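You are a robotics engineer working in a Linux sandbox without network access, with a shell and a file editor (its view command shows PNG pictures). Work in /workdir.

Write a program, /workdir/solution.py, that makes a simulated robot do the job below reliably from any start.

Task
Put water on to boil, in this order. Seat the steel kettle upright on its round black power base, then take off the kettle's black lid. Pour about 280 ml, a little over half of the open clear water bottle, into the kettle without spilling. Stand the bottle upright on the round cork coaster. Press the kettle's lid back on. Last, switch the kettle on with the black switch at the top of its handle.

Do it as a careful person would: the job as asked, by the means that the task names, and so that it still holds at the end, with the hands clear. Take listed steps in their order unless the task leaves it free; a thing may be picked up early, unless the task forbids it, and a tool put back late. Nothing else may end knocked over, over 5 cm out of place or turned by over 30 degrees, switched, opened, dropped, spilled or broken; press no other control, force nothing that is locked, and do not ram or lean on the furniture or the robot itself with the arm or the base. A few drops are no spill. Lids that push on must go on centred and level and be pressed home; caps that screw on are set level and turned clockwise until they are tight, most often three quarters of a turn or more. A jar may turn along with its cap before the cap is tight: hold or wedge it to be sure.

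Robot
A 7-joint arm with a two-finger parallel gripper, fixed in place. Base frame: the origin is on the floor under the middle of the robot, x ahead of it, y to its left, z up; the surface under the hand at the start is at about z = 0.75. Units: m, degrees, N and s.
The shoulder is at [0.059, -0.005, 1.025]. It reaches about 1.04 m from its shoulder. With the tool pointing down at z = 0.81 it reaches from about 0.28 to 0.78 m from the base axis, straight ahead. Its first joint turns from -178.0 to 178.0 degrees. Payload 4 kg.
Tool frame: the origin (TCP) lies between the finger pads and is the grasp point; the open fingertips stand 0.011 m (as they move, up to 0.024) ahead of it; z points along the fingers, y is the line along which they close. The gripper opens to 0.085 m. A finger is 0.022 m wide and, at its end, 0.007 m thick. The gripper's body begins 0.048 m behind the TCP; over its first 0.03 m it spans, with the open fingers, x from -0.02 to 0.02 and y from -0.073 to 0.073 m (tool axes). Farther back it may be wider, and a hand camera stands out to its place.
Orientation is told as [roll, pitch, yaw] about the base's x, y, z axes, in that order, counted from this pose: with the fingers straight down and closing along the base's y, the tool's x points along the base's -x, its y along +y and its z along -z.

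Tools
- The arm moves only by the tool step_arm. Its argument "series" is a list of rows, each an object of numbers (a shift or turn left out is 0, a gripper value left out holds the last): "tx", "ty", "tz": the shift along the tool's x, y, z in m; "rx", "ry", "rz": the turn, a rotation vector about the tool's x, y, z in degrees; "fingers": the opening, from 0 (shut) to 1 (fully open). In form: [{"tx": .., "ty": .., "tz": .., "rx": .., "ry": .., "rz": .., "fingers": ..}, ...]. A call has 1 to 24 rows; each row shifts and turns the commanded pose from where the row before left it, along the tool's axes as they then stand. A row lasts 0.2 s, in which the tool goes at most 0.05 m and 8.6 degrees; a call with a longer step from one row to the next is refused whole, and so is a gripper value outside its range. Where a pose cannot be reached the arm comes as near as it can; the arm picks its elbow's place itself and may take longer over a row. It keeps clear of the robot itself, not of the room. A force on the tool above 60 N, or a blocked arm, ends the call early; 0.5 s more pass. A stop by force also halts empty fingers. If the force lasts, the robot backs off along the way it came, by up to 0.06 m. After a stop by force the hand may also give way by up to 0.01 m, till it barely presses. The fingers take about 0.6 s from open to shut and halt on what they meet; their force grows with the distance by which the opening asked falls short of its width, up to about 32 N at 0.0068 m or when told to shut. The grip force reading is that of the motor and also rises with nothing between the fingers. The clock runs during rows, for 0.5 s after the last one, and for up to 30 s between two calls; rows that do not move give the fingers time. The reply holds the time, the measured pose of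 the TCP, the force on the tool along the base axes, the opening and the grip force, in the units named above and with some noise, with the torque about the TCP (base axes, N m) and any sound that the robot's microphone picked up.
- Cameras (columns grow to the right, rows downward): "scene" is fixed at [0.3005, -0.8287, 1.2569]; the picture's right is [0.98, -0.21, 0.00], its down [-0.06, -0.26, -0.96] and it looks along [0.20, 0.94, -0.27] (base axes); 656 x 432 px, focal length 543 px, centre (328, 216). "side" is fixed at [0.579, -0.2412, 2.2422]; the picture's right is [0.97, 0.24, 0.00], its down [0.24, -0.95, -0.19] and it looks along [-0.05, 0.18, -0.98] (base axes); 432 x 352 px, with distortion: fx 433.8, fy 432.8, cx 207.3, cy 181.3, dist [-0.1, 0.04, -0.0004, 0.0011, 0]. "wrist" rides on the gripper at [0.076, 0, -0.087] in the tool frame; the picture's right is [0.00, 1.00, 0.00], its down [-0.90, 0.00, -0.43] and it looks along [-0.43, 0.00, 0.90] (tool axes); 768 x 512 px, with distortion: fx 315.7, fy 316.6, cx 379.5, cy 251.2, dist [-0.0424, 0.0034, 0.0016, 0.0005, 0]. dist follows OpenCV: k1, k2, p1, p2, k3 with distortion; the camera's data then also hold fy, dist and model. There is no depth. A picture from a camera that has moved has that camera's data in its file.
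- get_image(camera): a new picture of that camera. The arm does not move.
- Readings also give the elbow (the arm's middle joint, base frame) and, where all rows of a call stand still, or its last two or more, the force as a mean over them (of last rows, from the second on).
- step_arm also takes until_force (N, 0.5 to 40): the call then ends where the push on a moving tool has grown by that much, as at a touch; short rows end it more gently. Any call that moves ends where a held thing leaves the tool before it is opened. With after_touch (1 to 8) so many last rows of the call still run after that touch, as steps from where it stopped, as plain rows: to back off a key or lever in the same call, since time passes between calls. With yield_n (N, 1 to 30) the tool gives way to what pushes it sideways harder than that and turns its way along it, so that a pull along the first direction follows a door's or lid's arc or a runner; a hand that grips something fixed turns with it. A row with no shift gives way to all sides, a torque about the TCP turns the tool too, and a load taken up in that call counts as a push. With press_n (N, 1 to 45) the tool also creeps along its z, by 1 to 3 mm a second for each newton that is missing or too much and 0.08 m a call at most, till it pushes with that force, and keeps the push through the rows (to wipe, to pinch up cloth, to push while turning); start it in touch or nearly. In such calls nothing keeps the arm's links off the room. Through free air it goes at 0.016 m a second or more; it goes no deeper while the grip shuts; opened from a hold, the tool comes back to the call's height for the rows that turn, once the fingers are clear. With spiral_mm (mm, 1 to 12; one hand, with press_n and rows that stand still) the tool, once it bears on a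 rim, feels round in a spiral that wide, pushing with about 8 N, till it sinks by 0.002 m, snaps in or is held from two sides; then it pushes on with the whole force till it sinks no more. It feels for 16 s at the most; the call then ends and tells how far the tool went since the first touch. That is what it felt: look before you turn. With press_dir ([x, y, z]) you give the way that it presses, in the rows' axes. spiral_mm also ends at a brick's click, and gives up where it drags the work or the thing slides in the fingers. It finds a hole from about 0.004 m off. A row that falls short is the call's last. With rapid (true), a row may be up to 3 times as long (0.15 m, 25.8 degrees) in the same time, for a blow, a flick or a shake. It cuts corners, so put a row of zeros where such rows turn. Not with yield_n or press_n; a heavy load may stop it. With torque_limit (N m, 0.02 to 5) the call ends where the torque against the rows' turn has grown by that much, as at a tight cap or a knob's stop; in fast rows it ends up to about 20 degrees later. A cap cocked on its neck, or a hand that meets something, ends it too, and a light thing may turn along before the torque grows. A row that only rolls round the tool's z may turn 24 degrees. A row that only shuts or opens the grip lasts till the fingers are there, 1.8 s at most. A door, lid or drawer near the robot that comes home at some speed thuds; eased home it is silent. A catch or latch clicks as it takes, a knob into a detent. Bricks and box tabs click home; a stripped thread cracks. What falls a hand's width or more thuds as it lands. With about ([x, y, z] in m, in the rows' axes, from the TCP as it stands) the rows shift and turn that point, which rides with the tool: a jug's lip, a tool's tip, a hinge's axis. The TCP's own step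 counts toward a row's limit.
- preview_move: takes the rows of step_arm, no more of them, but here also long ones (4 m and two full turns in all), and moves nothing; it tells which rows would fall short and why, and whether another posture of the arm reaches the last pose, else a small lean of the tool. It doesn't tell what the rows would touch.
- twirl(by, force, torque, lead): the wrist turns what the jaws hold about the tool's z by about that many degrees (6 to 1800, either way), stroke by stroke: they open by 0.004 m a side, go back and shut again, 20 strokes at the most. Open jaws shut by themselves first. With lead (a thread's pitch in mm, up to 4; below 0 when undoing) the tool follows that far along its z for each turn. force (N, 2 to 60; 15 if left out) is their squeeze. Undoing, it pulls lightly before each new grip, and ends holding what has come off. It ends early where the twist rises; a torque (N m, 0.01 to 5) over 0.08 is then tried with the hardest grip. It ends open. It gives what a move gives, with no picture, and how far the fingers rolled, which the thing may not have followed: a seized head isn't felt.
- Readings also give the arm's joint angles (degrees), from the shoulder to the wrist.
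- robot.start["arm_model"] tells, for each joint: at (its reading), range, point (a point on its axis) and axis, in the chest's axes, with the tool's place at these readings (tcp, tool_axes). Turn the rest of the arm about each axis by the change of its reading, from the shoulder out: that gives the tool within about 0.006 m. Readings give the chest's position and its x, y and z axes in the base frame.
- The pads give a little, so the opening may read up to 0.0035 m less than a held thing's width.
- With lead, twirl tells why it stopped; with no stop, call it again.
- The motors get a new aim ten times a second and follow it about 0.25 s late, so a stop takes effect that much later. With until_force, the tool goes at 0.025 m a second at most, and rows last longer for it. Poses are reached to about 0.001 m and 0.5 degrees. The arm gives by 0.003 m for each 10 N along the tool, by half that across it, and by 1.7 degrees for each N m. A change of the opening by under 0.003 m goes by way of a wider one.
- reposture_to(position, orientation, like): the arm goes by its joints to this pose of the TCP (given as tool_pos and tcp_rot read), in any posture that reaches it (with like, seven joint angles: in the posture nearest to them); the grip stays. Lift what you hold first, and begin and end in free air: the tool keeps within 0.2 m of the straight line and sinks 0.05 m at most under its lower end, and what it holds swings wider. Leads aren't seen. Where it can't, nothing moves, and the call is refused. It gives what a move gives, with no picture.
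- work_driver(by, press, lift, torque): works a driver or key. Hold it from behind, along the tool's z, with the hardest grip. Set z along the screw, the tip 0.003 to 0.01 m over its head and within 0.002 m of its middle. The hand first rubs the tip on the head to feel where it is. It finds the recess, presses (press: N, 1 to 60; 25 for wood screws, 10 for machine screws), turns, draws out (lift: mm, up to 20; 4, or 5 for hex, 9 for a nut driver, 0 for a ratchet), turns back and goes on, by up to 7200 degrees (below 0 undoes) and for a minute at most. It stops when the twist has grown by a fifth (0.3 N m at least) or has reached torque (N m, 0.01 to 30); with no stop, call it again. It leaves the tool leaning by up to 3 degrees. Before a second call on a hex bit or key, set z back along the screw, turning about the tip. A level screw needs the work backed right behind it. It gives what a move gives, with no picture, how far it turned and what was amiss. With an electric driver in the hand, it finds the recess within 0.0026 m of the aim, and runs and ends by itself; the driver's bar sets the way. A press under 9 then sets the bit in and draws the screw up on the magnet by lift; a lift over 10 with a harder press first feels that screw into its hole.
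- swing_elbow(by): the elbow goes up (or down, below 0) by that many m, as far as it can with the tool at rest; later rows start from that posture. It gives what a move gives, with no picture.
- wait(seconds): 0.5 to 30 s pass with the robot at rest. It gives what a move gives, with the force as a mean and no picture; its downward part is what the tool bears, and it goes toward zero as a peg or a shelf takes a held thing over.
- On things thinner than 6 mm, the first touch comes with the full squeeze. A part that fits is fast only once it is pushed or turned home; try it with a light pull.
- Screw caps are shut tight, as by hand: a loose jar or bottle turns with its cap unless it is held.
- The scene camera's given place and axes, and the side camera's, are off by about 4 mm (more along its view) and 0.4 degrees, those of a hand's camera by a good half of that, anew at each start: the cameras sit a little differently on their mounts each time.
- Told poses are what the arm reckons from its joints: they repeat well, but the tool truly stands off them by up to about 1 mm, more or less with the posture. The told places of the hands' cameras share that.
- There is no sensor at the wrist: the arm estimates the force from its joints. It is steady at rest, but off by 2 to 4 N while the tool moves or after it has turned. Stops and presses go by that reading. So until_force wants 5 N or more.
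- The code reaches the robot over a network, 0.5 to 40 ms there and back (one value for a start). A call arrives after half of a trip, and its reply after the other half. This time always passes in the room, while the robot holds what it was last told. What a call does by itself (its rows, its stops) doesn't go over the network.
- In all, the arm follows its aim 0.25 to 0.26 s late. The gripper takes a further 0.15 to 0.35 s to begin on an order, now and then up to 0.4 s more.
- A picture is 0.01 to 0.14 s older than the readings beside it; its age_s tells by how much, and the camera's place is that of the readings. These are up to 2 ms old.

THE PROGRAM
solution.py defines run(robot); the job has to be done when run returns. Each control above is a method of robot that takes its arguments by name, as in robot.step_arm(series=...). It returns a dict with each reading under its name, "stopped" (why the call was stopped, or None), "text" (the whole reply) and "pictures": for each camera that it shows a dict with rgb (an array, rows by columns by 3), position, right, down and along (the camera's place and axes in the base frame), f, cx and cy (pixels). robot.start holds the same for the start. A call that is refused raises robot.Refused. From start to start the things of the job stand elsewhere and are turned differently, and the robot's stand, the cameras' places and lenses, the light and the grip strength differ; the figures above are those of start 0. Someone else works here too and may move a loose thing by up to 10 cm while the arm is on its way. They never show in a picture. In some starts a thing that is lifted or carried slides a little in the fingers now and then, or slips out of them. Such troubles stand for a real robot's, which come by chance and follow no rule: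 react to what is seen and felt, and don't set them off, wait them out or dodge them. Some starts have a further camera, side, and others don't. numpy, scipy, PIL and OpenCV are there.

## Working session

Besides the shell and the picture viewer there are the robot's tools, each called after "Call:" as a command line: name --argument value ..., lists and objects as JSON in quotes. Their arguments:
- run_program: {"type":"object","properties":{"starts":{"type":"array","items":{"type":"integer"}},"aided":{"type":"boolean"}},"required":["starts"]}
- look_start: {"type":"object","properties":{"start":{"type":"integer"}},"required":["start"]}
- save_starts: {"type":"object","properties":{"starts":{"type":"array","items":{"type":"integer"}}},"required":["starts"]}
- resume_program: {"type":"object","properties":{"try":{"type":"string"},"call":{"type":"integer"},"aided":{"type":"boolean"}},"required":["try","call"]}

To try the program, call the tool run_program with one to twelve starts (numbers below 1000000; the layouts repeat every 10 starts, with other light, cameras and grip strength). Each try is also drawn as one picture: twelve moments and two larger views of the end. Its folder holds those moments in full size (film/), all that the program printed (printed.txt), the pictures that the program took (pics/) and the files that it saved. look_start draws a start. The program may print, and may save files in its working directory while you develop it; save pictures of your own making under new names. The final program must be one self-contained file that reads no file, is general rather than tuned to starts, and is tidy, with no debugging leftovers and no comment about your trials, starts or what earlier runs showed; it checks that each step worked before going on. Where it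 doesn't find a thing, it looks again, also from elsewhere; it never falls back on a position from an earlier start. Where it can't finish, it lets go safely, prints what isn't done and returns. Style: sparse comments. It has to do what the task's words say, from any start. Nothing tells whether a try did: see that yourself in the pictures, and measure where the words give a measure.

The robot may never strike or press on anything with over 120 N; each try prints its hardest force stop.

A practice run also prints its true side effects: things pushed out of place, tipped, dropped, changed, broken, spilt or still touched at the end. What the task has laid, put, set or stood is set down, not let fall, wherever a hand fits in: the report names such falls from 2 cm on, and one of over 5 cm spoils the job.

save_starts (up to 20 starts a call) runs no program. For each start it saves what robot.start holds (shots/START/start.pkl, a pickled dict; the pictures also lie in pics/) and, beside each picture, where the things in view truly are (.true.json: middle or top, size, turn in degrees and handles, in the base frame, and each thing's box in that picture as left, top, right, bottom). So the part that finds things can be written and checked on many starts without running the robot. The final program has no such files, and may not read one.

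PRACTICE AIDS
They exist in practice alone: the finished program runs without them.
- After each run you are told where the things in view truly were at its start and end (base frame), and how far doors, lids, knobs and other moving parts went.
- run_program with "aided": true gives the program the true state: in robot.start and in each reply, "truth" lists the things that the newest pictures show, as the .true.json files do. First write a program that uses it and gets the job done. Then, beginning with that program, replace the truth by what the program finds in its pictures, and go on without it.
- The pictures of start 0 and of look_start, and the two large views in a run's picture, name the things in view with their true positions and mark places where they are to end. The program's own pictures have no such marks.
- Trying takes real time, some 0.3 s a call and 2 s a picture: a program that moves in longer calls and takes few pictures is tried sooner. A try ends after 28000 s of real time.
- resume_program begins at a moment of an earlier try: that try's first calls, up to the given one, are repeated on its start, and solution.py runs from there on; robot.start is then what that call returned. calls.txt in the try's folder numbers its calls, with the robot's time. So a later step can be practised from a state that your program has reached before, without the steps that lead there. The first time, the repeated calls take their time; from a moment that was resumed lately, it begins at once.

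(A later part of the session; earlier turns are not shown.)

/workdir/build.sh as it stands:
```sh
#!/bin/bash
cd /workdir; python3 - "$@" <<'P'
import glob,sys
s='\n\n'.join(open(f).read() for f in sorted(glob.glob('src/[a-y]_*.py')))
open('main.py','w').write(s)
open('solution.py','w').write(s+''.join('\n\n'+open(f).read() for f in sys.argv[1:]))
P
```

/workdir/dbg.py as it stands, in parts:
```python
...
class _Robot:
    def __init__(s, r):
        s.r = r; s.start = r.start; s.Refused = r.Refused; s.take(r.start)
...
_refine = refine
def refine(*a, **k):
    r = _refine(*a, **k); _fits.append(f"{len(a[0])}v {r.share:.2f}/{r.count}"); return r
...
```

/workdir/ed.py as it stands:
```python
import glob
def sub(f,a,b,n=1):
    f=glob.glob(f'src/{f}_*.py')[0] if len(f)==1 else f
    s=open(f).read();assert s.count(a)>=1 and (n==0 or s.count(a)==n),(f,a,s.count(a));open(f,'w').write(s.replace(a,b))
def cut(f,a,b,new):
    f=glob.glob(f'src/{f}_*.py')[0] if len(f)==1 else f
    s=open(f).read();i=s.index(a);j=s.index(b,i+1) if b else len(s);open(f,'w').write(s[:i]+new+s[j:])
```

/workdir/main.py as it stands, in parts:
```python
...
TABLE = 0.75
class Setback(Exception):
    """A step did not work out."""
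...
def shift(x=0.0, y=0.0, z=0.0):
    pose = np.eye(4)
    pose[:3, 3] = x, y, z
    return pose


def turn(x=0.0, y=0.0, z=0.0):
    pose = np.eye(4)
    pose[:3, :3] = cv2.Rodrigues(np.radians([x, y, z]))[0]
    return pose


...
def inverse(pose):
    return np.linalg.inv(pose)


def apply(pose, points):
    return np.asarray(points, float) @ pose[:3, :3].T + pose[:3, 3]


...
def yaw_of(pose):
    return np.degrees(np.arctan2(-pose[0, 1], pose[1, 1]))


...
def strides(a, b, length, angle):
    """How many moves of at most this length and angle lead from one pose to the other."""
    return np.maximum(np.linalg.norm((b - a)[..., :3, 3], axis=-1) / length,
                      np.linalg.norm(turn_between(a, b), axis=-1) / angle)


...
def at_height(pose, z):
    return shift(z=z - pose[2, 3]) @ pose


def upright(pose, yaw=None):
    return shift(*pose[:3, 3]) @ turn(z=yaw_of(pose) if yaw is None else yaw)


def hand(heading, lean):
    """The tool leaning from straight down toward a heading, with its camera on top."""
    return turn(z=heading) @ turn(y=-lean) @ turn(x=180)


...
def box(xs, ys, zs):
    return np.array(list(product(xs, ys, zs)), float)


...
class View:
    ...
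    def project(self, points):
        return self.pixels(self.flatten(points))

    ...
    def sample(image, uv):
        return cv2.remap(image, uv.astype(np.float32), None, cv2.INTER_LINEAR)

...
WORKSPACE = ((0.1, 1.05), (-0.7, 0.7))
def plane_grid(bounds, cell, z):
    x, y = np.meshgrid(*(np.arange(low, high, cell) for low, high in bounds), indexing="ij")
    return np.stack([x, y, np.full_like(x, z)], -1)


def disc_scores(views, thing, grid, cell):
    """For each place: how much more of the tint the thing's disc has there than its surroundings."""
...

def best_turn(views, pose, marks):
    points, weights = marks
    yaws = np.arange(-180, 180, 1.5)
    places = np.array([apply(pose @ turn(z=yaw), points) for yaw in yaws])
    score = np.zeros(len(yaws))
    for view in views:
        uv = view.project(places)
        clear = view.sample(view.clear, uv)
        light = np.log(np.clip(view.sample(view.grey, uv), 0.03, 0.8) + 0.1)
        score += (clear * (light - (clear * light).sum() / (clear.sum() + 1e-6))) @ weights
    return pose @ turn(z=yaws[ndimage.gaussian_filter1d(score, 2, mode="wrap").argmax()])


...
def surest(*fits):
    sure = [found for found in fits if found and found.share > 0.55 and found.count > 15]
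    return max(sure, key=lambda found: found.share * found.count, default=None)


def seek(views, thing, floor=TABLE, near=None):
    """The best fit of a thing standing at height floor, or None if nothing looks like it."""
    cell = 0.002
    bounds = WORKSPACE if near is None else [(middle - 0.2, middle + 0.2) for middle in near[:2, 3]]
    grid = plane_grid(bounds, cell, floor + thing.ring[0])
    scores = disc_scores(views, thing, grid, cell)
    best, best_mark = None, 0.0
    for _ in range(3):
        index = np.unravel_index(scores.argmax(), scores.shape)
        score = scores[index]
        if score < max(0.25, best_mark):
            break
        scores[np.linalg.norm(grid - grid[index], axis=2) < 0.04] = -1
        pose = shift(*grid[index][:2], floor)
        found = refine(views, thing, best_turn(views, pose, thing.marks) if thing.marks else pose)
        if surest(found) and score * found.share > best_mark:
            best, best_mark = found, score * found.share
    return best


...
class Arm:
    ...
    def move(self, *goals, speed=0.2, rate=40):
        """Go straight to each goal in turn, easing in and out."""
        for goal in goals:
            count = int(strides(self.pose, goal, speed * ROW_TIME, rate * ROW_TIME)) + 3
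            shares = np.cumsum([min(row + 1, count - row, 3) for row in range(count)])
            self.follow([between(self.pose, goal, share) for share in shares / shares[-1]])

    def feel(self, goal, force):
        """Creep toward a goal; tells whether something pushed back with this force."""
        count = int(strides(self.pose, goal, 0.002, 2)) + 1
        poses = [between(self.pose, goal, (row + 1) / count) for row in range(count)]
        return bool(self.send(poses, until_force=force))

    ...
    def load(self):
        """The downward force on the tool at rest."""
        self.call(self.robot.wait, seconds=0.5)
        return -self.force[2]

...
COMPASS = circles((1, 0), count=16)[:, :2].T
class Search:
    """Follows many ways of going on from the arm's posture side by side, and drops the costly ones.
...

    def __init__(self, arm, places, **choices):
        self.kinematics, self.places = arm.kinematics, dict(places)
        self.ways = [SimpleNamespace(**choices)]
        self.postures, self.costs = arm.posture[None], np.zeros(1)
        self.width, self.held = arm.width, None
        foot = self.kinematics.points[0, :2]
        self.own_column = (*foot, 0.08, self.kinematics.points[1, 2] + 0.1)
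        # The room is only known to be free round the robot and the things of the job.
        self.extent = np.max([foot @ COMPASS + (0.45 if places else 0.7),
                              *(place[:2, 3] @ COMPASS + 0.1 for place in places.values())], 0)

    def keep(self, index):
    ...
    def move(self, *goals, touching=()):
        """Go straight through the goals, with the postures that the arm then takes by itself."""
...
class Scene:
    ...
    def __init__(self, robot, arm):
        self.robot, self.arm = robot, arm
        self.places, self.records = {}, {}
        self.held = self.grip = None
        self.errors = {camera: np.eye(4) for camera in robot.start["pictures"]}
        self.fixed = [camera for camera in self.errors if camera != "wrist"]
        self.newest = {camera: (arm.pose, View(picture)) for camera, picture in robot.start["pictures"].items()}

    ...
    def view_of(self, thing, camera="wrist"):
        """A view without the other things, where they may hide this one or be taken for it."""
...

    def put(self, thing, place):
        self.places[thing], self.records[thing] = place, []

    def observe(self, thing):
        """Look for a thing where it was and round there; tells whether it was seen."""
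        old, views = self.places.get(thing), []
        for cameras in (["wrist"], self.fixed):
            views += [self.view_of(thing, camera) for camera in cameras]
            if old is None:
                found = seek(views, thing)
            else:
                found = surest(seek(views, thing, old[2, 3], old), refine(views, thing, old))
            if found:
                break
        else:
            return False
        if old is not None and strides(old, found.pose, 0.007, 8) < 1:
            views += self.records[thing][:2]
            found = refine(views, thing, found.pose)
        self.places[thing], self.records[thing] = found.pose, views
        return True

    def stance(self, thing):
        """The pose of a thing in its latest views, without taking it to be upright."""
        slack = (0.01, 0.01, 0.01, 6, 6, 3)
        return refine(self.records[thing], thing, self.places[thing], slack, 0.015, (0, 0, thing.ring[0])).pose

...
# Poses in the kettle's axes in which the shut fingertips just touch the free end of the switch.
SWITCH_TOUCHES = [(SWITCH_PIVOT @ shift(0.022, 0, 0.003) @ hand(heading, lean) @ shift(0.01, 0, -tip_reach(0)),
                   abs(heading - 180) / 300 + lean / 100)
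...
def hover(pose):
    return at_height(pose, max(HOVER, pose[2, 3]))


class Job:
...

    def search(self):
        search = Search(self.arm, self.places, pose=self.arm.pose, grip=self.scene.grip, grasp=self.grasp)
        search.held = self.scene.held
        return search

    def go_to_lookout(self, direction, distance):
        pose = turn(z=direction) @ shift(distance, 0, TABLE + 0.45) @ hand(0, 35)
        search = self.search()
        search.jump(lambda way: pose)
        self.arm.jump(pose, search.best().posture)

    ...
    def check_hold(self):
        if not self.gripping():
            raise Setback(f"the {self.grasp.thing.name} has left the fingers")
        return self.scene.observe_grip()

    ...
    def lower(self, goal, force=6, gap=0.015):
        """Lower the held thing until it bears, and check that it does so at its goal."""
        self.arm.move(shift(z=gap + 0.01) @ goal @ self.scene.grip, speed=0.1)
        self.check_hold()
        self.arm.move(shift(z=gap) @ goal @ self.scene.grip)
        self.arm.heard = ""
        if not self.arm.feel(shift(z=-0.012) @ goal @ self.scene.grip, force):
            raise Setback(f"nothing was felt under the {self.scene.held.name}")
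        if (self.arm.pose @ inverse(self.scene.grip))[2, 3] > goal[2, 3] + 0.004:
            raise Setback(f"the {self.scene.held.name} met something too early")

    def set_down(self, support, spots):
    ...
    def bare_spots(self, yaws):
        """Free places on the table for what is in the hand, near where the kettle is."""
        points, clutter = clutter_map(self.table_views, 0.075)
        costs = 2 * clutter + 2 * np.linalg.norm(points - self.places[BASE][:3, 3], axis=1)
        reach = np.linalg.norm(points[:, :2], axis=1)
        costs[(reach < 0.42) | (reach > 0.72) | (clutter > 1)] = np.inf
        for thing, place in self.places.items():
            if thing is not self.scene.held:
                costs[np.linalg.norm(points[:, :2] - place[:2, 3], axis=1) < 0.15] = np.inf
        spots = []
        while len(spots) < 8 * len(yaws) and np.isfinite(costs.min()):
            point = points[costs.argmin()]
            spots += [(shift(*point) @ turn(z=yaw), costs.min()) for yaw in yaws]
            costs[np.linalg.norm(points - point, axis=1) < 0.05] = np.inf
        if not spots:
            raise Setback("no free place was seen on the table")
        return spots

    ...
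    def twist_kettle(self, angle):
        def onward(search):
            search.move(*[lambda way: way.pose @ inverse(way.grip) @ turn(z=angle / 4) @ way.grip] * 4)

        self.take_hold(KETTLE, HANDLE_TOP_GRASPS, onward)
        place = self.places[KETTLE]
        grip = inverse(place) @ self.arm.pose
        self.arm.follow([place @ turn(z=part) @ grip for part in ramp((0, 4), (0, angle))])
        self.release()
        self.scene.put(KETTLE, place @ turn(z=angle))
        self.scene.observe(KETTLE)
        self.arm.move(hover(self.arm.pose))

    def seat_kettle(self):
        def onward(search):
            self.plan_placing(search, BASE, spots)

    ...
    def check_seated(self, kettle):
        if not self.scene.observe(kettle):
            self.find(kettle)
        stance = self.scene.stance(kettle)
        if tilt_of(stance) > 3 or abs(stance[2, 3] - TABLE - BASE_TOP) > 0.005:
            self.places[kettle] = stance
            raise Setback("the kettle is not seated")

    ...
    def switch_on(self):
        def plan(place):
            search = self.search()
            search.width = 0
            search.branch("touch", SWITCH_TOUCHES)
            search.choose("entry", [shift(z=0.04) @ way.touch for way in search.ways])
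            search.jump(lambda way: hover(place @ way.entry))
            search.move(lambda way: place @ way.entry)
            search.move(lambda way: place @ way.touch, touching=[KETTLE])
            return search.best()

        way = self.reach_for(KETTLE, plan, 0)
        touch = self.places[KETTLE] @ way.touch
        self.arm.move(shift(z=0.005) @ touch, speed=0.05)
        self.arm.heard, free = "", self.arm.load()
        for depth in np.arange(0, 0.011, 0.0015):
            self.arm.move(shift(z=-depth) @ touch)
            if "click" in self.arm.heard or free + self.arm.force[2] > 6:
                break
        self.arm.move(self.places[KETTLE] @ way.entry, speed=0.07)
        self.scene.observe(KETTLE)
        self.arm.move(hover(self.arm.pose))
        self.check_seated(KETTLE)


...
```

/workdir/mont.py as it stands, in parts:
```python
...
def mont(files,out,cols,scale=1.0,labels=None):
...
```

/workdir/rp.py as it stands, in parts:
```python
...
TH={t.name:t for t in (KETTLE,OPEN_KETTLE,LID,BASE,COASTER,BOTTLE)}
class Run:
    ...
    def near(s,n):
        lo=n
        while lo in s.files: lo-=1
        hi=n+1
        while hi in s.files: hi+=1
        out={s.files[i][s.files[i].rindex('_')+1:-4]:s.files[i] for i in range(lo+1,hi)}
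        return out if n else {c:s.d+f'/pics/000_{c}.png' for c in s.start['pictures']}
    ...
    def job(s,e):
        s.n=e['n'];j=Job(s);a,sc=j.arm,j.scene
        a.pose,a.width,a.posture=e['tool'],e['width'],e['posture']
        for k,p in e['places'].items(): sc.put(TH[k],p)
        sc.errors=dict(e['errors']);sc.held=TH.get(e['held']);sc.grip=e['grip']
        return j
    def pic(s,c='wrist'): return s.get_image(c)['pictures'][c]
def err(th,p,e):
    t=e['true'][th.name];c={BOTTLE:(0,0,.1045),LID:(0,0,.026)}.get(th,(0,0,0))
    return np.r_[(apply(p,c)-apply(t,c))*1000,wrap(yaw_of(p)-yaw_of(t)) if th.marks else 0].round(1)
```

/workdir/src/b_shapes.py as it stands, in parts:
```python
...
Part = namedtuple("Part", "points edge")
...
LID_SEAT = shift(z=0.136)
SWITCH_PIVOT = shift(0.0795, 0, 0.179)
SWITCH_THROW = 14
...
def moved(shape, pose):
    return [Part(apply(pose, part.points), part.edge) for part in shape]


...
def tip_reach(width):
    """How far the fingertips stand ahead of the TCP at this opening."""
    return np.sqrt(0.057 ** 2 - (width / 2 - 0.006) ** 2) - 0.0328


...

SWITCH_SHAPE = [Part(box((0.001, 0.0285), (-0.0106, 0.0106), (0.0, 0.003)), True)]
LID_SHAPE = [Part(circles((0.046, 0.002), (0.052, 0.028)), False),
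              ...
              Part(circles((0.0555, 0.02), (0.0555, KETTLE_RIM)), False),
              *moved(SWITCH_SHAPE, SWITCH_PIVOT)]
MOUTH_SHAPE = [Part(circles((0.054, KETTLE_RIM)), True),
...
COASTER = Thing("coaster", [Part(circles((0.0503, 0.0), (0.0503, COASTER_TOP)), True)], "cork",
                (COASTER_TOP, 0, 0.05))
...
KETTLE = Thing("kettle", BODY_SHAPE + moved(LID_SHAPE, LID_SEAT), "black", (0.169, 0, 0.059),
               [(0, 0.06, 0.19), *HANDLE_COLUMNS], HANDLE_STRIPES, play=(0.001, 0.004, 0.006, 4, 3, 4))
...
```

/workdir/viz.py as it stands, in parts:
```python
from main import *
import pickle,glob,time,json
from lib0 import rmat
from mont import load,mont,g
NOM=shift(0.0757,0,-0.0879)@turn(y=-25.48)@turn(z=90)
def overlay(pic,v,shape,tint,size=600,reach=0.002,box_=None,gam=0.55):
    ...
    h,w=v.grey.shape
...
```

```bash
cd /workdir && python3 - <<'P'
from ed import *
cut('c','def best_turn','def refine','''def likely_turns(views, pose, marks):
    """The pose, turned in the few ways that put its marks on the right shades."""
    if not marks:
        return [pose]
    points, weights = marks
    yaws = np.arange(-180, 180, 1.5)
    places = np.array([apply(pose @ turn(z=yaw), points) for yaw in yaws])
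    score = np.zeros(len(yaws))
    for view in views:
        uv = view.project(places)
        clear = view.sample(view.clear, uv)
        light = np.log(np.clip(view.sample(view.grey, uv), 0.03, 0.8) + 0.1)
        score += (clear * (light - (clear * light).sum() / (clear.sum() + 1e-6))) @ weights
    score = ndimage.gaussian_filter1d(score, 2, mode="wrap")
    peaks = np.flatnonzero(score >= ndimage.maximum_filter1d(score, 13, mode="wrap"))
    return [pose @ turn(z=yaws[peak]) for peak in peaks[np.argsort(-score[peaks])][:4]]


''')
sub('c','found = refine(views, thing, best_turn(views, pose, thing.marks) if thing.marks else pose)\n        if surest(found) and','found = surest(*(refine(views, thing, turned) for turned in likely_turns(views, pose, thing.marks)))\n        if found and')
sub('f','''        if old is not None and strides(old, found.pose, 0.007, 8) < 1:
''','''        if len(views) > 1 and self.records.get(thing) and strides(old, found.pose, 0.012, 12) < 1:
            return True
        if old is not None and strides(old, found.pose, 0.007, 8) < 1:
''')
P
./build.sh dbg.py
cat > t12.py <<'P'
# moved-thing test on logged views
from rp import *
rng=np.random.default_rng(0);names=os.environ.get('TH','').split(',');bad=0;N=0
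for name in sys.argv[1:]:
    r=Run(name)
    for e in r.log:
        if e['kind']!='observe' or (names!=[''] and e['thing'] not in names): continue
        th=TH[e['thing']];j=r.job(e);t=e['true'][th.name]
        if t is None: continue
        a=rng.uniform(0,6.28);d=rng.uniform(.03,.1)
        z=j.places[th][2,3] if th in j.places else TABLE
        j.scene.put(th,at_height(shift(d*np.cos(a),d*np.sin(a))@upright(t)@turn(z=rng.uniform(-30,30)),z))
        t0=time.time();ok=j.scene.observe(th);er=err(th,j.places[th],e);N+=1
        if not ok or np.hypot(*er[:2])>4 or abs(er[3])>4:
            f=refine([j.scene.view_of(th)],th,at_height(upright(t),z));bad+=1
            print(name,e['n'],th.name,ok,er if ok else '',len(j.scene.records[th]),f'true fit {f.share:.2f}/{f.count}',list(r.near(e['n'])),round(time.time()-t0,1))
print(bad,'of',N)
P
python3 t12.py 012_start0 012_start2 012_start4 012_start8
```

```text
012_start0 1 kettle True [ 4.4 -1.9  0.   0.2] 1 true fit 0.67/95 ['wrist'] 0.6
012_start0 2 base True [ 6. -2.  0.  0.] 1 true fit 0.92/57 ['wrist'] 0.3
012_start0 2 bottle True [ 7.3 -3.7  0.5  0. ] 1 true fit 0.85/22 ['wrist'] 0.1
012_start0 2 coaster True [ 6.1 -2.1  0.   0. ] 1 true fit 1.00/64 ['wrist'] 0.1
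012_start0 34 base True [ 106.4 -217.7    0.     0. ] 1 true fit 0.00/0 ['wrist', 'scene', 'side'] 0.1
012_start2 1 kettle True [ 4.  -0.1  0.   0.5] 1 true fit 0.91/126 ['wrist'] 0.3
012_start2 2 base True [ 4.1 -0.1  0.   0. ] 1 true fit 0.80/48 ['wrist'] 0.1
012_start2 2 bottle True [ 4.6 -3.1  0.5  0. ] 1 true fit 1.00/26 ['wrist'] 0.1
012_start2 2 coaster True [ 4.1 -0.2  0.   0. ] 1 true fit 1.00/22 ['wrist'] 0.1
012_start2 6 kettle False  0 true fit 0.63/314 ['wrist'] 3.3
012_start2 15 base False  0 true fit 0.42/20 ['wrist', 'scene', 'side'] 0.4
012_start2 19 base True [-1.5 -4.7  0.   0. ] 3 true fit 0.00/0 ['wrist', 'scene', 'side'] 0.5
012_start2 56 bottle True [ 1.6 -3.8  0.5  0. ] 1 true fit 1.00/26 ['wrist', 'scene', 'side'] 0.1
012_start2 73 open kettle True [   2.1    5.2    0.  -177.7] 1 true fit 0.76/71 ['wrist'] 0.5
012_start2 75 open kettle True [  2.4  -1.6   0.  -80.5] 1 true fit 0.97/28 ['wrist'] 0.5
012_start4 2 bottle True [ 0.4 -4.4  0.5  0. ] 1 true fit 1.00/27 ['wrist', 'scene', 'side'] 0.1
012_start4 2 coaster True [ 0.1 -6.7  0.   0. ] 3 true fit 1.00/15 ['wrist', 'scene', 'side'] 0.3
012_start8 1 kettle True [ 1.4  5.9  0.  -0.2] 1 true fit 0.73/122 ['wrist', 'scene', 'side'] 0.4
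012_start8 2 base True [3.2 6.8 0.  0. ] 1 true fit 0.98/55 ['wrist', 'scene', 'side'] 0.2
012_start8 2 bottle True [1.5 4.3 0.5 0. ] 1 true fit 1.00/28 ['wrist', 'scene', 'side'] 0.1
012_start8 2 coaster True [-1.5 -4.   0.   0. ] 3 true fit 0.00/0 ['wrist', 'scene', 'side'] 0.3
012_start8 21 base True [-9.2 -6.6  0.   0. ] 3 true fit 0.00/0 ['wrist', 'scene', 'side'] 0.4
012_start8 31 kettle False  0 true fit 0.88/111 ['wrist'] 3.4
012_start8 75 open kettle True [  1.5  -0.5   0.  178.1] 1 true fit 0.88/69 ['wrist'] 0.4
012_start8 77 open kettle True [ 2.3  1.3  0.  27.4] 1 true fit 1.00/25 ['wrist'] 0.6
25 of 72
```

```bash
cd /workdir && cat > sh.py <<'P'
# sh.py run:n:thing[:camera] ... overlays of the true pose
from rp import *
ims=[]
for a in sys.argv[1:]:
    name,n,th,*c=a.split(':');r=Run(name);th=TH[th.replace('_',' ')];c=c[0] if c else 'wrist'
    e=[e for e in r.log if e['n']==int(n) and e['thing']==th.name][0];j=r.job(e)
    v=j.scene.view_of(th,c)
    ims.append(overlay(r.pic(c),v,moved(th.shape,e['true'][th.name]),th.tint,size=int(os.environ.get('S',560)),box_=None if os.environ.get('Z') else 'all'))
mont(ims,'v/a.png',int(os.environ.get('C',3)))
P
cat mont.py | head -30; python3 sh.py 012_start0:34:base 012_start2:6:kettle 012_start8:31:kettle 012_start2:73:open_kettle 012_start2:75:open_kettle 012_start2:15:base
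```

```text
import sys,cv2,numpy as np
def mont(files,out,cols,scale=1.0,labels=None):
    ims=[cv2.imread(f) if isinstance(f,str) else f for f in files]
    ims=[cv2.resize(i,None,fx=scale,fy=scale,interpolation=cv2.INTER_AREA if scale<1 else cv2.INTER_CUBIC) for i in ims]
    h=max(i.shape[0] for i in ims);w=max(i.shape[1] for i in ims)
    rows=(len(ims)+cols-1)//cols
    M=np.zeros((rows*h,cols*w,3),np.uint8)
    for k,i in enumerate(ims):
        r,c=divmod(k,cols);M[r*h:r*h+i.shape[0],c*w:c*w+i.shape[1]]=i
        if labels: cv2.putText(M,str(labels[k]),(c*w+4,r*h+16),0,0.55,(0,255,255),1)
    cv2.imwrite(out,M)
import glob,json
def g(f,gam=0.55): return (255*(cv2.imread(f)/255.)**gam).astype(np.uint8)
def load(f):
    d=json.load(open(f[:-4]+'.json'))
    for k in ('position','right','down','along','dist'):
        if k in d: d[k]=np.array(d[k],float)
    d['rgb']=cv2.imread(f)[:,:,::-1].copy(); return d
from lib0 import *
def rect(cam,o,u,v,ur,vr,res=0.0003,gam=0.5,grid=0.01):
    a=np.arange(ur[0],ur[1],res);b=np.arange(vr[1],vr[0],-res)
    P=np.asarray(o)+a[None,:,None]*u+b[:,None,None]*v
    uv=project(cam,P).astype(np.float32)
    im=cv2.remap(cam['rgb'][:,:,::-1],uv[...,0],uv[...,1],cv2.INTER_CUBIC)
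    im=(255*(im/255.)**gam).astype(np.uint8);ov=im.copy()
    if grid:
      for k in range(int(np.ceil(ur[0]/grid)),int(ur[1]/grid)+1):
        x=int(round((k*grid-ur[0])/res));cv2.line(ov,(x,0),(x,9999),(0,255,255),1)
        if k%2==0:
            for t in (im,ov): cv2.putText(t,str(round(k*grid*1000)),(x+1,12),0,0.4,(0,0,255),1)
```

View /workdir/v/a.png

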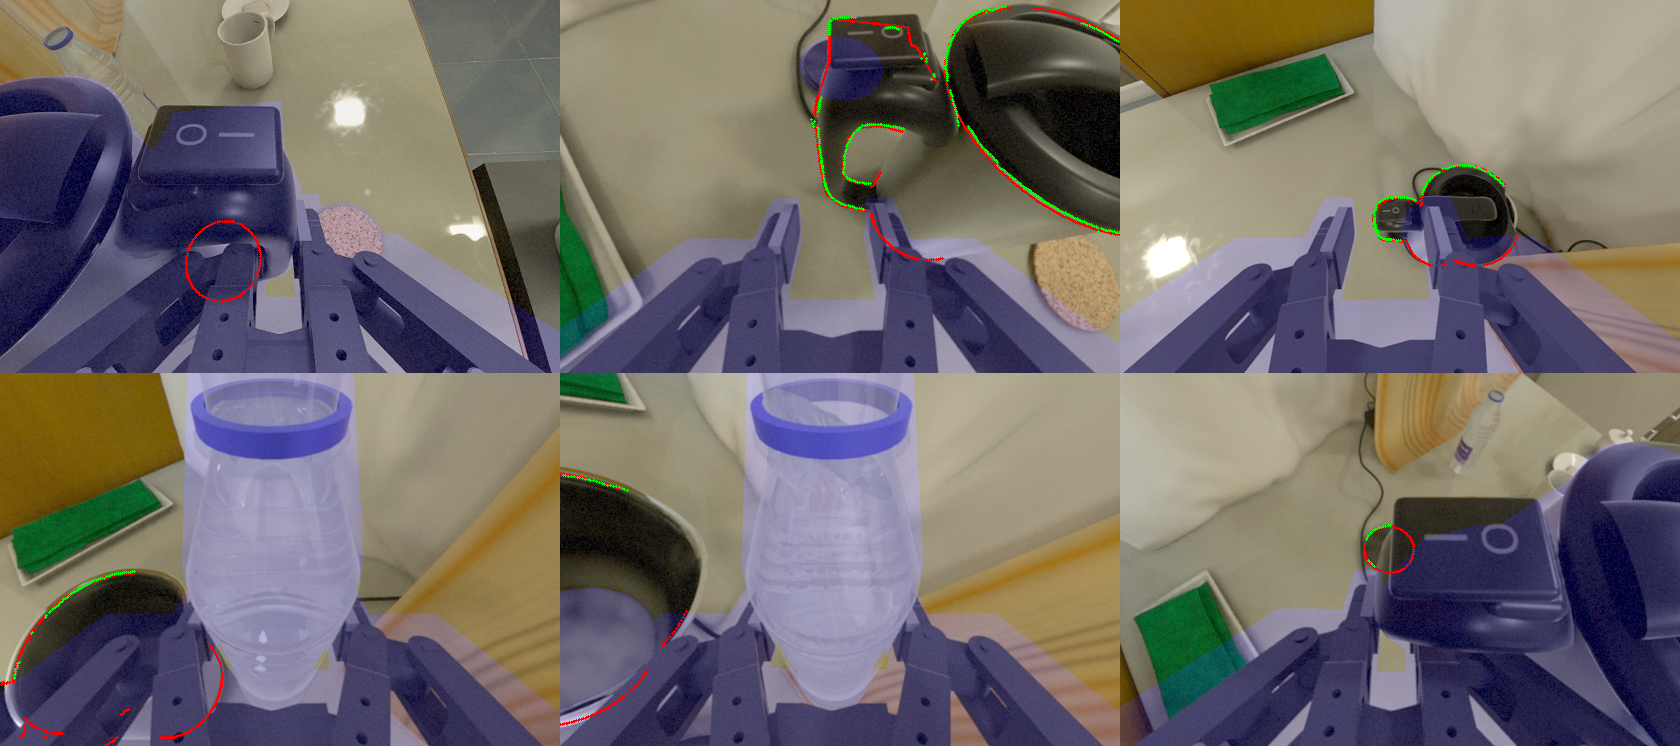

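```bash
cd /workdir && python3 - <<'P'
from rp import *
for name in ('012_start0','012_start2','012_start4','012_start8'):
    r=Run(name);print(name,[(e['n'],e['kind'][0]) for e in r.log if e['thing']=='kettle'])
P
cat t9.py | head -60; S=520 python3 sh.py 012_start0:19:kettle 012_start0:26:kettle 012_start2:10:kettle 012_start0:8:kettle 012_start0:42:kettle 012_start8:8:kettle 2>&1 | tail -1
```

```text
012_start0 [(1, 'o'), (4, 'o'), (6, 'o'), (13, 'o'), (17, 'o'), (19, 'o'), (26, 'g'), (29, 'g'), (33, 'g'), (37, 'g'), (42, 'o'), (44, 'o')]
012_start2 [(1, 'o'), (4, 'o'), (6, 'o'), (11, 'g'), (14, 'g'), (18, 'g'), (22, 'g'), (27, 'o'), (29, 'o'), (34, 'o'), (36, 'o')]
012_start4 [(1, 'o'), (6, 'o'), (8, 'o'), (13, 'g'), (16, 'g'), (20, 'g'), (24, 'g')]
012_start8 [(1, 'o'), (6, 'o'), (8, 'o'), (13, 'g'), (16, 'g'), (20, 'g'), (24, 'g'), (29, 'o'), (31, 'o'), (36, 'o'), (38, 'o')]
from rp import *
from scipy.spatial import cKDTree
runs=sys.argv[1:]
P=dict(br=(.0526,.001),bz0=(.007,.002),bz1=(.013,.001),cr=(.0503,.001),cz0=(0.001,.002),rr=(.0155,.001),rz0=(.194,.002),rz1=(.198,.002),rdx=(0,.002),rdy=(0,.002),
 mr=(.054,.002),mh=(.165,.002),mdx=(0,.001),kx=(0,.001),ky=(0,.001),kh=(0,.001),lx=(0,.003),ly=(0,.001),lz=(0,.002),pw=(0,.002),pz=(0,.002),px=(0,.001),po=(0,.001))
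G=len(P);obs=[]
for k,name in enumerate(runs):
    r=Run(name);E=r.log[-1]['errors']['wrist'];rv=turn_between(np.eye(4),E)
    for i in range(6): P[f'm{k}_{i}']=(0,.003 if i<3 else .3)
    mnt=inverse(r.log[0]['tool'])
    e0={**r.log[0],'n':0};e0['tool']=View(r.start['pictures']['wrist']).told@inverse(NOM)
    es=[{**e0,'thing':t,'true':r.log[4]['true'],'T':r.log[4]['T']} for t in ('base','coaster','bottle','kettle')]
    for a,b in zip(r.log,r.log[1:]):
        if a['kind']=='observe' and not a['held']: es.append(a)
    for e in es:
        th=TH[e['thing']];T=e['true'][th.name]
        if T is None or tilt_of(T)>0.5: continue
        e={**e,'errors':{c:np.eye(4) for c in e['errors']}};j=r.job(e);v=j.scene.view_of(th);v.rgb=v.grey=None;v.tints={th.tint:v.tints[th.tint]}
        if th is BOTTLE: T=T@turn(z=e['T']['water bottle']['yaw'])@shift(z=0.0005)
        obs.append((k,v.at(np.eye(4)),th,inverse(v.told)@T,E))
    for n in (0,1):
        r.n=n;v=View(r.pic());obs.append((k,v.at(np.eye(4)),None,inverse(NOM),E))
names=list(P);x0=np.array([P[n][0] for n in names],float);sg=np.array([P[n][1] for n in names]);x=x0.copy()
for k,*_,E in obs: x[G+6*k:G+6*k+6]=np.r_[E[:3,3],turn_between(np.eye(4),E)]
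def shapes(x):
    d=SimpleNamespace(**dict(zip(names,x)));K=shift(d.kx,d.ky,d.kh)
    return {BASE:[Part(circles((d.br,d.bz0),(d.br,d.bz1)),True)],COASTER:[Part(circles((d.cr,d.cz0),(d.cr,.006)),True)],
     BOTTLE:[Part(circles((d.rr,d.rz0),(d.rr,d.rz1))+[d.rdx,d.rdy,0],True)],KETTLE:moved(KETTLE.shape,K),LID:moved(LID.shape,shift(d.lx,d.ly,d.lz)),
     OPEN_KETTLE:moved(BODY_SHAPE+[Part(circles((d.mr,d.mh))+[d.mdx,0,0],True),MOUTH_SHAPE[1]],K),
     None:[Part(p.points*[1+d.px/.0123,1,1]+[d.po,0,d.pz],True) for p in pad_faces(0.085+d.pw)]}
def sh(o,x,S): m=x[G+6*o[0]:][:6];return moved(S[o[2]],inverse(shift(*m[:3])@turn(*m[3:]))@o[3])
for reach in (.004,.002,.0015,.001):
    S=shapes(x);ED=[o[1].edges(sh(o,x,S),o[2].tint if o[2] else 'black',reach)[2] for o in obs]
    def res(x,only=None):
        out=[];S=shapes(x)
        for i,(o,e) in enumerate(zip(obs,ED)):
            if only is not None and o[0]!=only: out.append(R0[i]);continue
            if not len(e): out.append(np.zeros(0));continue
            p,n=o[1].outline(sh(o,x,S));uv=o[1].project(p);i=cKDTree(uv).query(e)[1];out.append(((uv[i]-e)*n[i]).sum(1))
        return out
    R0=res(x);r=np.concatenate(R0);J=np.stack([(np.concatenate(res(x+0.1*sg*e,None if i<G else (i-G)//6))-r)/0.1 for i,e in enumerate(np.eye(len(x)))],1);u=(x-x0)/sg;s=0*u
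    ok=abs(J).max(1)<40;J,r=J[ok],r[ok]
    for _ in range(8):
        l=r+J@s;w=0.3/(1+(l/max(.7,1.5*np.median(abs(l))))**2);A=J.T*w;s=-np.linalg.solve(A@J+np.eye(len(x)),A@r+u)
    x=x+s*sg;print(len(r),np.median(abs(r)))
print({n:round(float(v),4) for n,v in zip(names[:G],x)})
for k,name in enumerate(runs):
    E=[o[4] for o in obs if o[0]==k][0];m=x[G+6*k:][:6];print(name,(m*[1e3,1e3,1e3,1,1,1]).round(2),'used',np.r_[E[:3,3]*1e3,turn_between(np.eye(4),E)].round(2));np.save(f'runs/{name}/mount.npy',shift(*m[:3])@turn(*m[3:]))
IndexError: list index out of range
```

```bash
cd /workdir && cat > t13.py <<'P'
from rp import *
ims=[]
for name,n in (('012_start0',6),('012_start0',19),('012_start0',26),('012_start2',6),('012_start2',11),('012_start8',8),('012_start8',13),('012_start4',8)):
    r=Run(name);e=[e for e in r.log if e['n']==n][0];e['errors']['wrist']=np.load(r.d+'/mount.npy');j=r.job(e);v=j.scene.view()
    T=refine([v],KETTLE,e['true']['kettle'],(.002,.002,.002,1,1,1),.003,(0,0,.17)).pose
    uv=v.project(apply(T@SWITCH_PIVOT,box((-.015,.04),(-.02,.02),(-.015,.008))));lo=np.maximum(uv.min(0),0).astype(int);hi=np.minimum(uv.max(0),[768,512]).astype(int)
    im=overlay(r.pic(),v,moved(KETTLE.shape,T),'black',420,box_=[*lo,*hi],gam=.45)
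    S=420/max(hi-lo)
    for u in v.project(apply(T@SWITCH_PIVOT,SWITCH_SHAPE[0].points)): cv2.circle(im,tuple(((u-lo+.5)*S).astype(int)),3,(0,255,255),1)
    ims.append(im);print(e['T']['kettle switch']['now'],end=' ')
mont(ims,'v/a.png',4)
P
python3 t13.py
```

```text
0.0 -0.0 -0.0 0.0 -0.0 0.0 -0.0 0.0 
```

View /workdir/v/a.png

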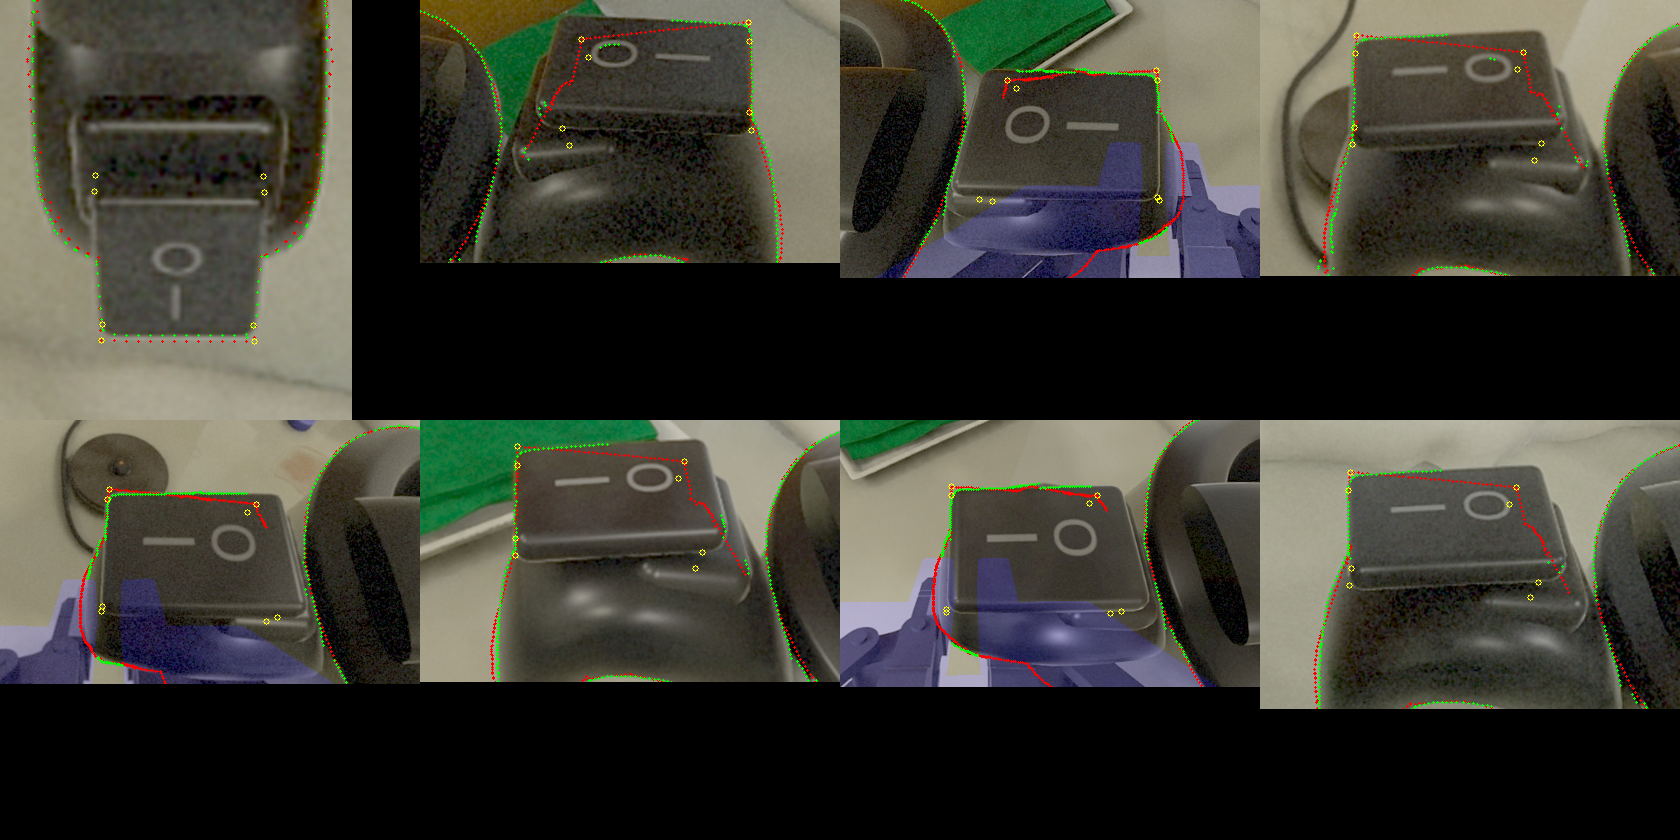

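```bash
cd /workdir && cat > t13.py <<'P'
from rp import *
from scipy.optimize import least_squares
for name,n,off,pts in (('012_start8',8,(420,420),[(705,439,-1,.0106),(727,528,1,.0106),(517,449,-1,.0106),(515,540,1,.0106),(722,547,1,.0106),(748,580,1,.013),(645,566,1,.013),(724,495,-1,.013)]),('012_start2',6,(1260,0),[(1540,30,-1,.0106),(1565,118,1,.0106),(1356,35,-1,.0106),(1354,129,1,.0106),(1558,136,1,.0106),(1586,165,1,.013),(1490,160,1,.013)]),('012_start0',19,(420,0),[(560,16,-1,.0106),(537,102,1,.0106),(748,23,-1,.0106),(751,114,1,.0106),(515,152,1,.013),(612,145,1,.013),(538,58,-1,.013)])):
    r=Run(name);e=[e for e in r.log if e['n']==n][0];e['errors']['wrist']=np.load(r.d+'/mount.npy');j=r.job(e);v=j.scene.view()
    T=refine([v],KETTLE,e['true']['kettle'],(.002,.002,.002,1,1,1),.003,(0,0,.17)).pose
    uv=v.project(apply(T@SWITCH_PIVOT,box((-.015,.04),(-.02,.02),(-.015,.008))));lo=np.maximum(uv.min(0),0).astype(int);hi=np.minimum(uv.max(0),[768,512]).astype(int)
    S=420/max(hi-lo);sg=np.sign(apply(inverse(T),v.pose[:3,3])[1])
    print([(least_squares(lambda p:v.project(apply(T@SWITCH_PIVOT,(p[0],sg*s*w,p[1])))-((np.array([a,b])-off)/S+lo-.5),[0,0]).x*1000).round(1).tolist() for a,b,s,w in pts])
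P
python3 t13.py
```

```text
[[-1.1, 6.8], [-0.9, 7.2], [28.6, 2.6], [28.6, 2.7], [-1.5, 4.1], [-6.7, 0.8], [9.6, 1.8], [-9.2, -3.6]]
[[-0.3, 6.7], [-0.5, 7.4], [28.6, 3.0], [28.5, 2.7], [-0.8, 4.5], [-5.8, 2.0], [8.5, 1.4]]
[[-1.1, 6.9], [-0.7, 7.5], [28.4, 2.9], [28.7, 2.7], [-6.4, 1.8], [8.3, 1.4], [-8.7, -0.6]]
```

```bash
cd /workdir && python3 - <<'P'
from ed import *
sub('b','SWITCH_PIVOT = shift(0.0795, 0, 0.179)','SWITCH_PIVOT = shift(0.0795, 0, 0.179) @ turn(y=8.5)')
sub('b','box((0.001, 0.0285), (-0.0106, 0.0106), (0.0, 0.003))','box((-0.002, 0.028), (-0.0106, 0.0106), (0.004, 0.007))')
sub('b','''              *moved(SWITCH_SHAPE, SWITCH_PIVOT)]''','''              Part(box((0.0725, 0.088), (-0.012, 0.012), (0.17, 0.181)), True), *moved(SWITCH_SHAPE, SWITCH_PIVOT)]''')
sub('g','SWITCH_PIVOT @ shift(0.022, 0, 0.003) @ hand(heading, lean) @ shift(0.01, 0, -tip_reach(0)),','shift(0.1015, 0, 0.183) @ hand(heading, lean) @ shift(0.01, 0, -tip_reach(0)),')
# search area
sub('c','''    bounds = WORKSPACE if near is None else [(middle - 0.2, middle + 0.2) for middle in near[:2, 3]]
    grid = plane_grid(bounds, cell, floor + thing.ring[0])
    scores = disc_scores(views, thing, grid, cell)
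''','''    bounds = [(middle - radius - 0.08, middle + radius + 0.08) for middle in near[:2, 3]]
    grid = plane_grid(bounds, cell, near[2, 3] + thing.ring[0])
    scores = disc_scores(views, thing, grid, cell)
    scores[np.linalg.norm(grid[..., :2] - near[:2, 3], axis=2) > radius] = -1
''')
sub('c','''def seek(views, thing, floor=TABLE, near=None):
    """The best fit of a thing standing at height floor, or None if nothing looks like it."""''','''def seek(views, thing, near, radius):
    """The best fit of a thing that stands round a place, as high as that; None if nothing looks like it."""''')
sub('c','pose = shift(*grid[index][:2], floor)','pose = shift(*grid[index][:2], near[2, 3]) @ turn(z=yaw_of(near))')
sub('c','return [pose @ turn(z=yaws[peak]) for peak in peaks[np.argsort(-score[peaks])][:4]]','return [pose] + [pose @ turn(z=yaws[peak]) for peak in peaks[np.argsort(-score[peaks])][:4]]')
sub('c','"""The pose, turned in the few','"""The pose, also turned in the few')
cut('f','    def observe(self','    def stance','''    def observe(self, thing, radius=0.12):
        """Look for a thing where it was and round there; tells whether it was seen."""
        old, records = self.places.get(thing), self.records.get(thing, [])

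        def spot(views):
            if old is None:
                return seek(views, thing, shift(0.55, 0, TABLE), 0.5)
            return surest(refine(views, thing, old), seek(views, thing, old, radius))

        def within(length, angle):
            return found and old is not None and strides(old, found.pose, length, angle) < 1

        views = [self.view_of(thing)]
        found = spot(views)
        if within(0.007, 8):
            views += records[:2]
            found = refine(views, thing, found.pose)
        elif old is not None or not found:
            views += [self.view_of(thing, camera) for camera in self.fixed]
            found = spot(views)
            if not found:
                return False
            if records and within(0.012, 12) and not surest(refine(views[:1], thing, found.pose)):
                return True
        self.put(thing, found.pose, views)
        return True

''')
sub('f','''    def put(self, thing, place):
        self.places[thing], self.records[thing] = place, []
''','''    def put(self, thing, place, views=()):
        self.places[thing], self.records[thing] = place, list(views)
        self.used.append(place[:2, 3])
''')
sub('f','self.places, self.records = {}, {}','self.places, self.records, self.used = {}, {}, []')
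sub('e','''    def __init__(self, arm, places, **choices):
        self.kinematics, self.places = arm.kinematics, dict(places)
        self.ways = [SimpleNamespace(**choices)]
        self.postures, self.costs = arm.posture[None], np.zeros(1)
        self.width, self.held = arm.width, None
''','''    def __init__(self, arm, scene, grasp):
        self.kinematics, self.places = arm.kinematics, dict(scene.places)
        self.ways = [SimpleNamespace(pose=arm.pose, grip=scene.grip, grasp=grasp)]
        self.postures, self.costs = arm.posture[None], np.zeros(1)
        self.width, self.held = arm.width, scene.held
''')
sub('e','''        # The room is only known to be free round the robot and the things of the job.
        self.extent = np.max([foot @ COMPASS + (0.45 if places else 0.7),
                              *(place[:2, 3] @ COMPASS + 0.1 for place in places.values())], 0)
''','''        # The room is only known to be free in front of the robot and round the places in use.
        self.extent = np.max([foot @ COMPASS + (0.45 if scene.used else 0.7) * np.minimum(1, 1 + COMPASS[0]),
                              *(point @ COMPASS + 0.1 for point in scene.used)], 0)
''')
cut('g','    def search(self)','    def go_to_lookout','''    def search(self):
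        return Search(self.arm, self.scene, self.grasp)

''')
sub('g','''            spots += [(shift(*point)''','''            self.scene.used.append(point[:2] * 0.9)
            spots += [(shift(*point)''')
sub('g','''        if not self.arm.feel(shift(z=-0.012) @ goal @ self.scene.grip, force):
            raise Setback(f"nothing was felt under the {self.scene.held.name}")
        if (self.arm.pose @ inverse(self.scene.grip))[2, 3] > goal[2, 3] + 0.004:
            raise Setback(f"the {self.scene.held.name} met something too early")
''','''        touched = self.arm.feel(shift(z=-0.014) @ goal @ self.scene.grip, force)
        if not touched and "snap" not in self.arm.heard:
            raise Setback(f"nothing was felt under the {self.scene.held.name}")
        if too_high():
            self.check_hold()
        if too_high():
            raise Setback(f"the {self.scene.held.name} met something too early")
''')
sub('g','''at its goal."""
''','''at its goal."""
        def too_high():
            return (self.arm.pose @ inverse(self.scene.grip))[2, 3] > goal[2, 3] + 0.004

''')
sub('d','count = int(strides(self.pose, goal, 0.002, 2)) + 1','count = min(24, int(strides(self.pose, goal, 0.002, 2)) + 1)')
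sub('g','''        self.scene.observe(KETTLE)
        self.arm.move(hover(self.arm.pose))
        self.check_seated(KETTLE)


COASTER''','''        self.arm.load()
        self.scene.observe(KETTLE)
        self.arm.move(hover(self.arm.pose))
        self.check_seated(KETTLE)


COASTER''')
P
./build.sh dbg.py; python3 t12.py 012_start0 012_start2 012_start8 | grep -v ' [12] '; W=60 python3 fake.py 0 1 2 3 4 5 6 7 8 9 | grep -v plan
```

```text
012_start0 34 base True [ 0.1 -4.   0.   0. ] 3 true fit 0.00/0 ['wrist', 'scene', 'side'] 0.4
012_start2 6 kettle False  0 true fit 0.71/357 ['wrist'] 4.0
012_start2 15 base False  0 true fit 0.42/20 ['wrist', 'scene', 'side'] 0.4
012_start2 19 base True [-1.7 -4.9  0.   0. ] 3 true fit 0.00/0 ['wrist', 'scene', 'side'] 0.3
012_start2 56 bottle True [ 1.4 -3.9  0.5  0. ] 3 true fit 1.00/26 ['wrist', 'scene', 'side'] 0.3
012_start2 62 bottle True [ 2.3 -3.3  0.5  0. ] 3 true fit 0.97/65 ['wrist'] 0.2
012_start2 73 open kettle True [-2.   0.7  0.  27.2] 3 true fit 0.76/71 ['wrist'] 1.6
012_start2 75 open kettle True [  2.5  -1.7   0.  -79.1] 3 true fit 0.97/28 ['wrist'] 1.9
012_start8 21 base True [-9.3 -6.8  0.   0. ] 3 true fit 0.00/0 ['wrist', 'scene', 'side'] 0.3
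012_start8 75 open kettle True [-2.6  4.5  0.  -4.3] 3 true fit 0.88/69 ['wrist'] 1.8
012_start8 77 open kettle True [  0.6  -0.5   0.  -73.5] 3 true fit 1.00/25 ['wrist'] 1.9
012_start8 117 open kettle True [2.  4.3 0.  1.9] 3 true fit 0.00/0 ['wrist', 'scene', 'side'] 0.9
23 of 64
START 0
poured 0
END t 197.93500818045058 calls 98 switch 0.0
.
START 1
poured 0
END t 192.88183508467768 calls 98 switch 0.0
.
START 2
poured 0
END t 178.1374149647565 calls 88 switch 0.0
.
START 3
poured 0
END t 168.5237458901648 calls 88 switch 0.0
.
START 4
poured 0
END t 187.48960997530205 calls 88 switch 0.0
.
START 5
poured 0
END t 190.66156127518806 calls 98 switch 0.0
.
START 6
poured 0
END t 170.97082745631351 calls 88 switch 0.0
.
START 7
poured 0
END t 192.47687751102518 calls 98 switch 0.0
.
START 8
poured 0
END t 172.09021039490798 calls 88 switch 0.0
.
START 9
poured 0
END t 189.10156737330863 calls 88 switch 0.0
.
```

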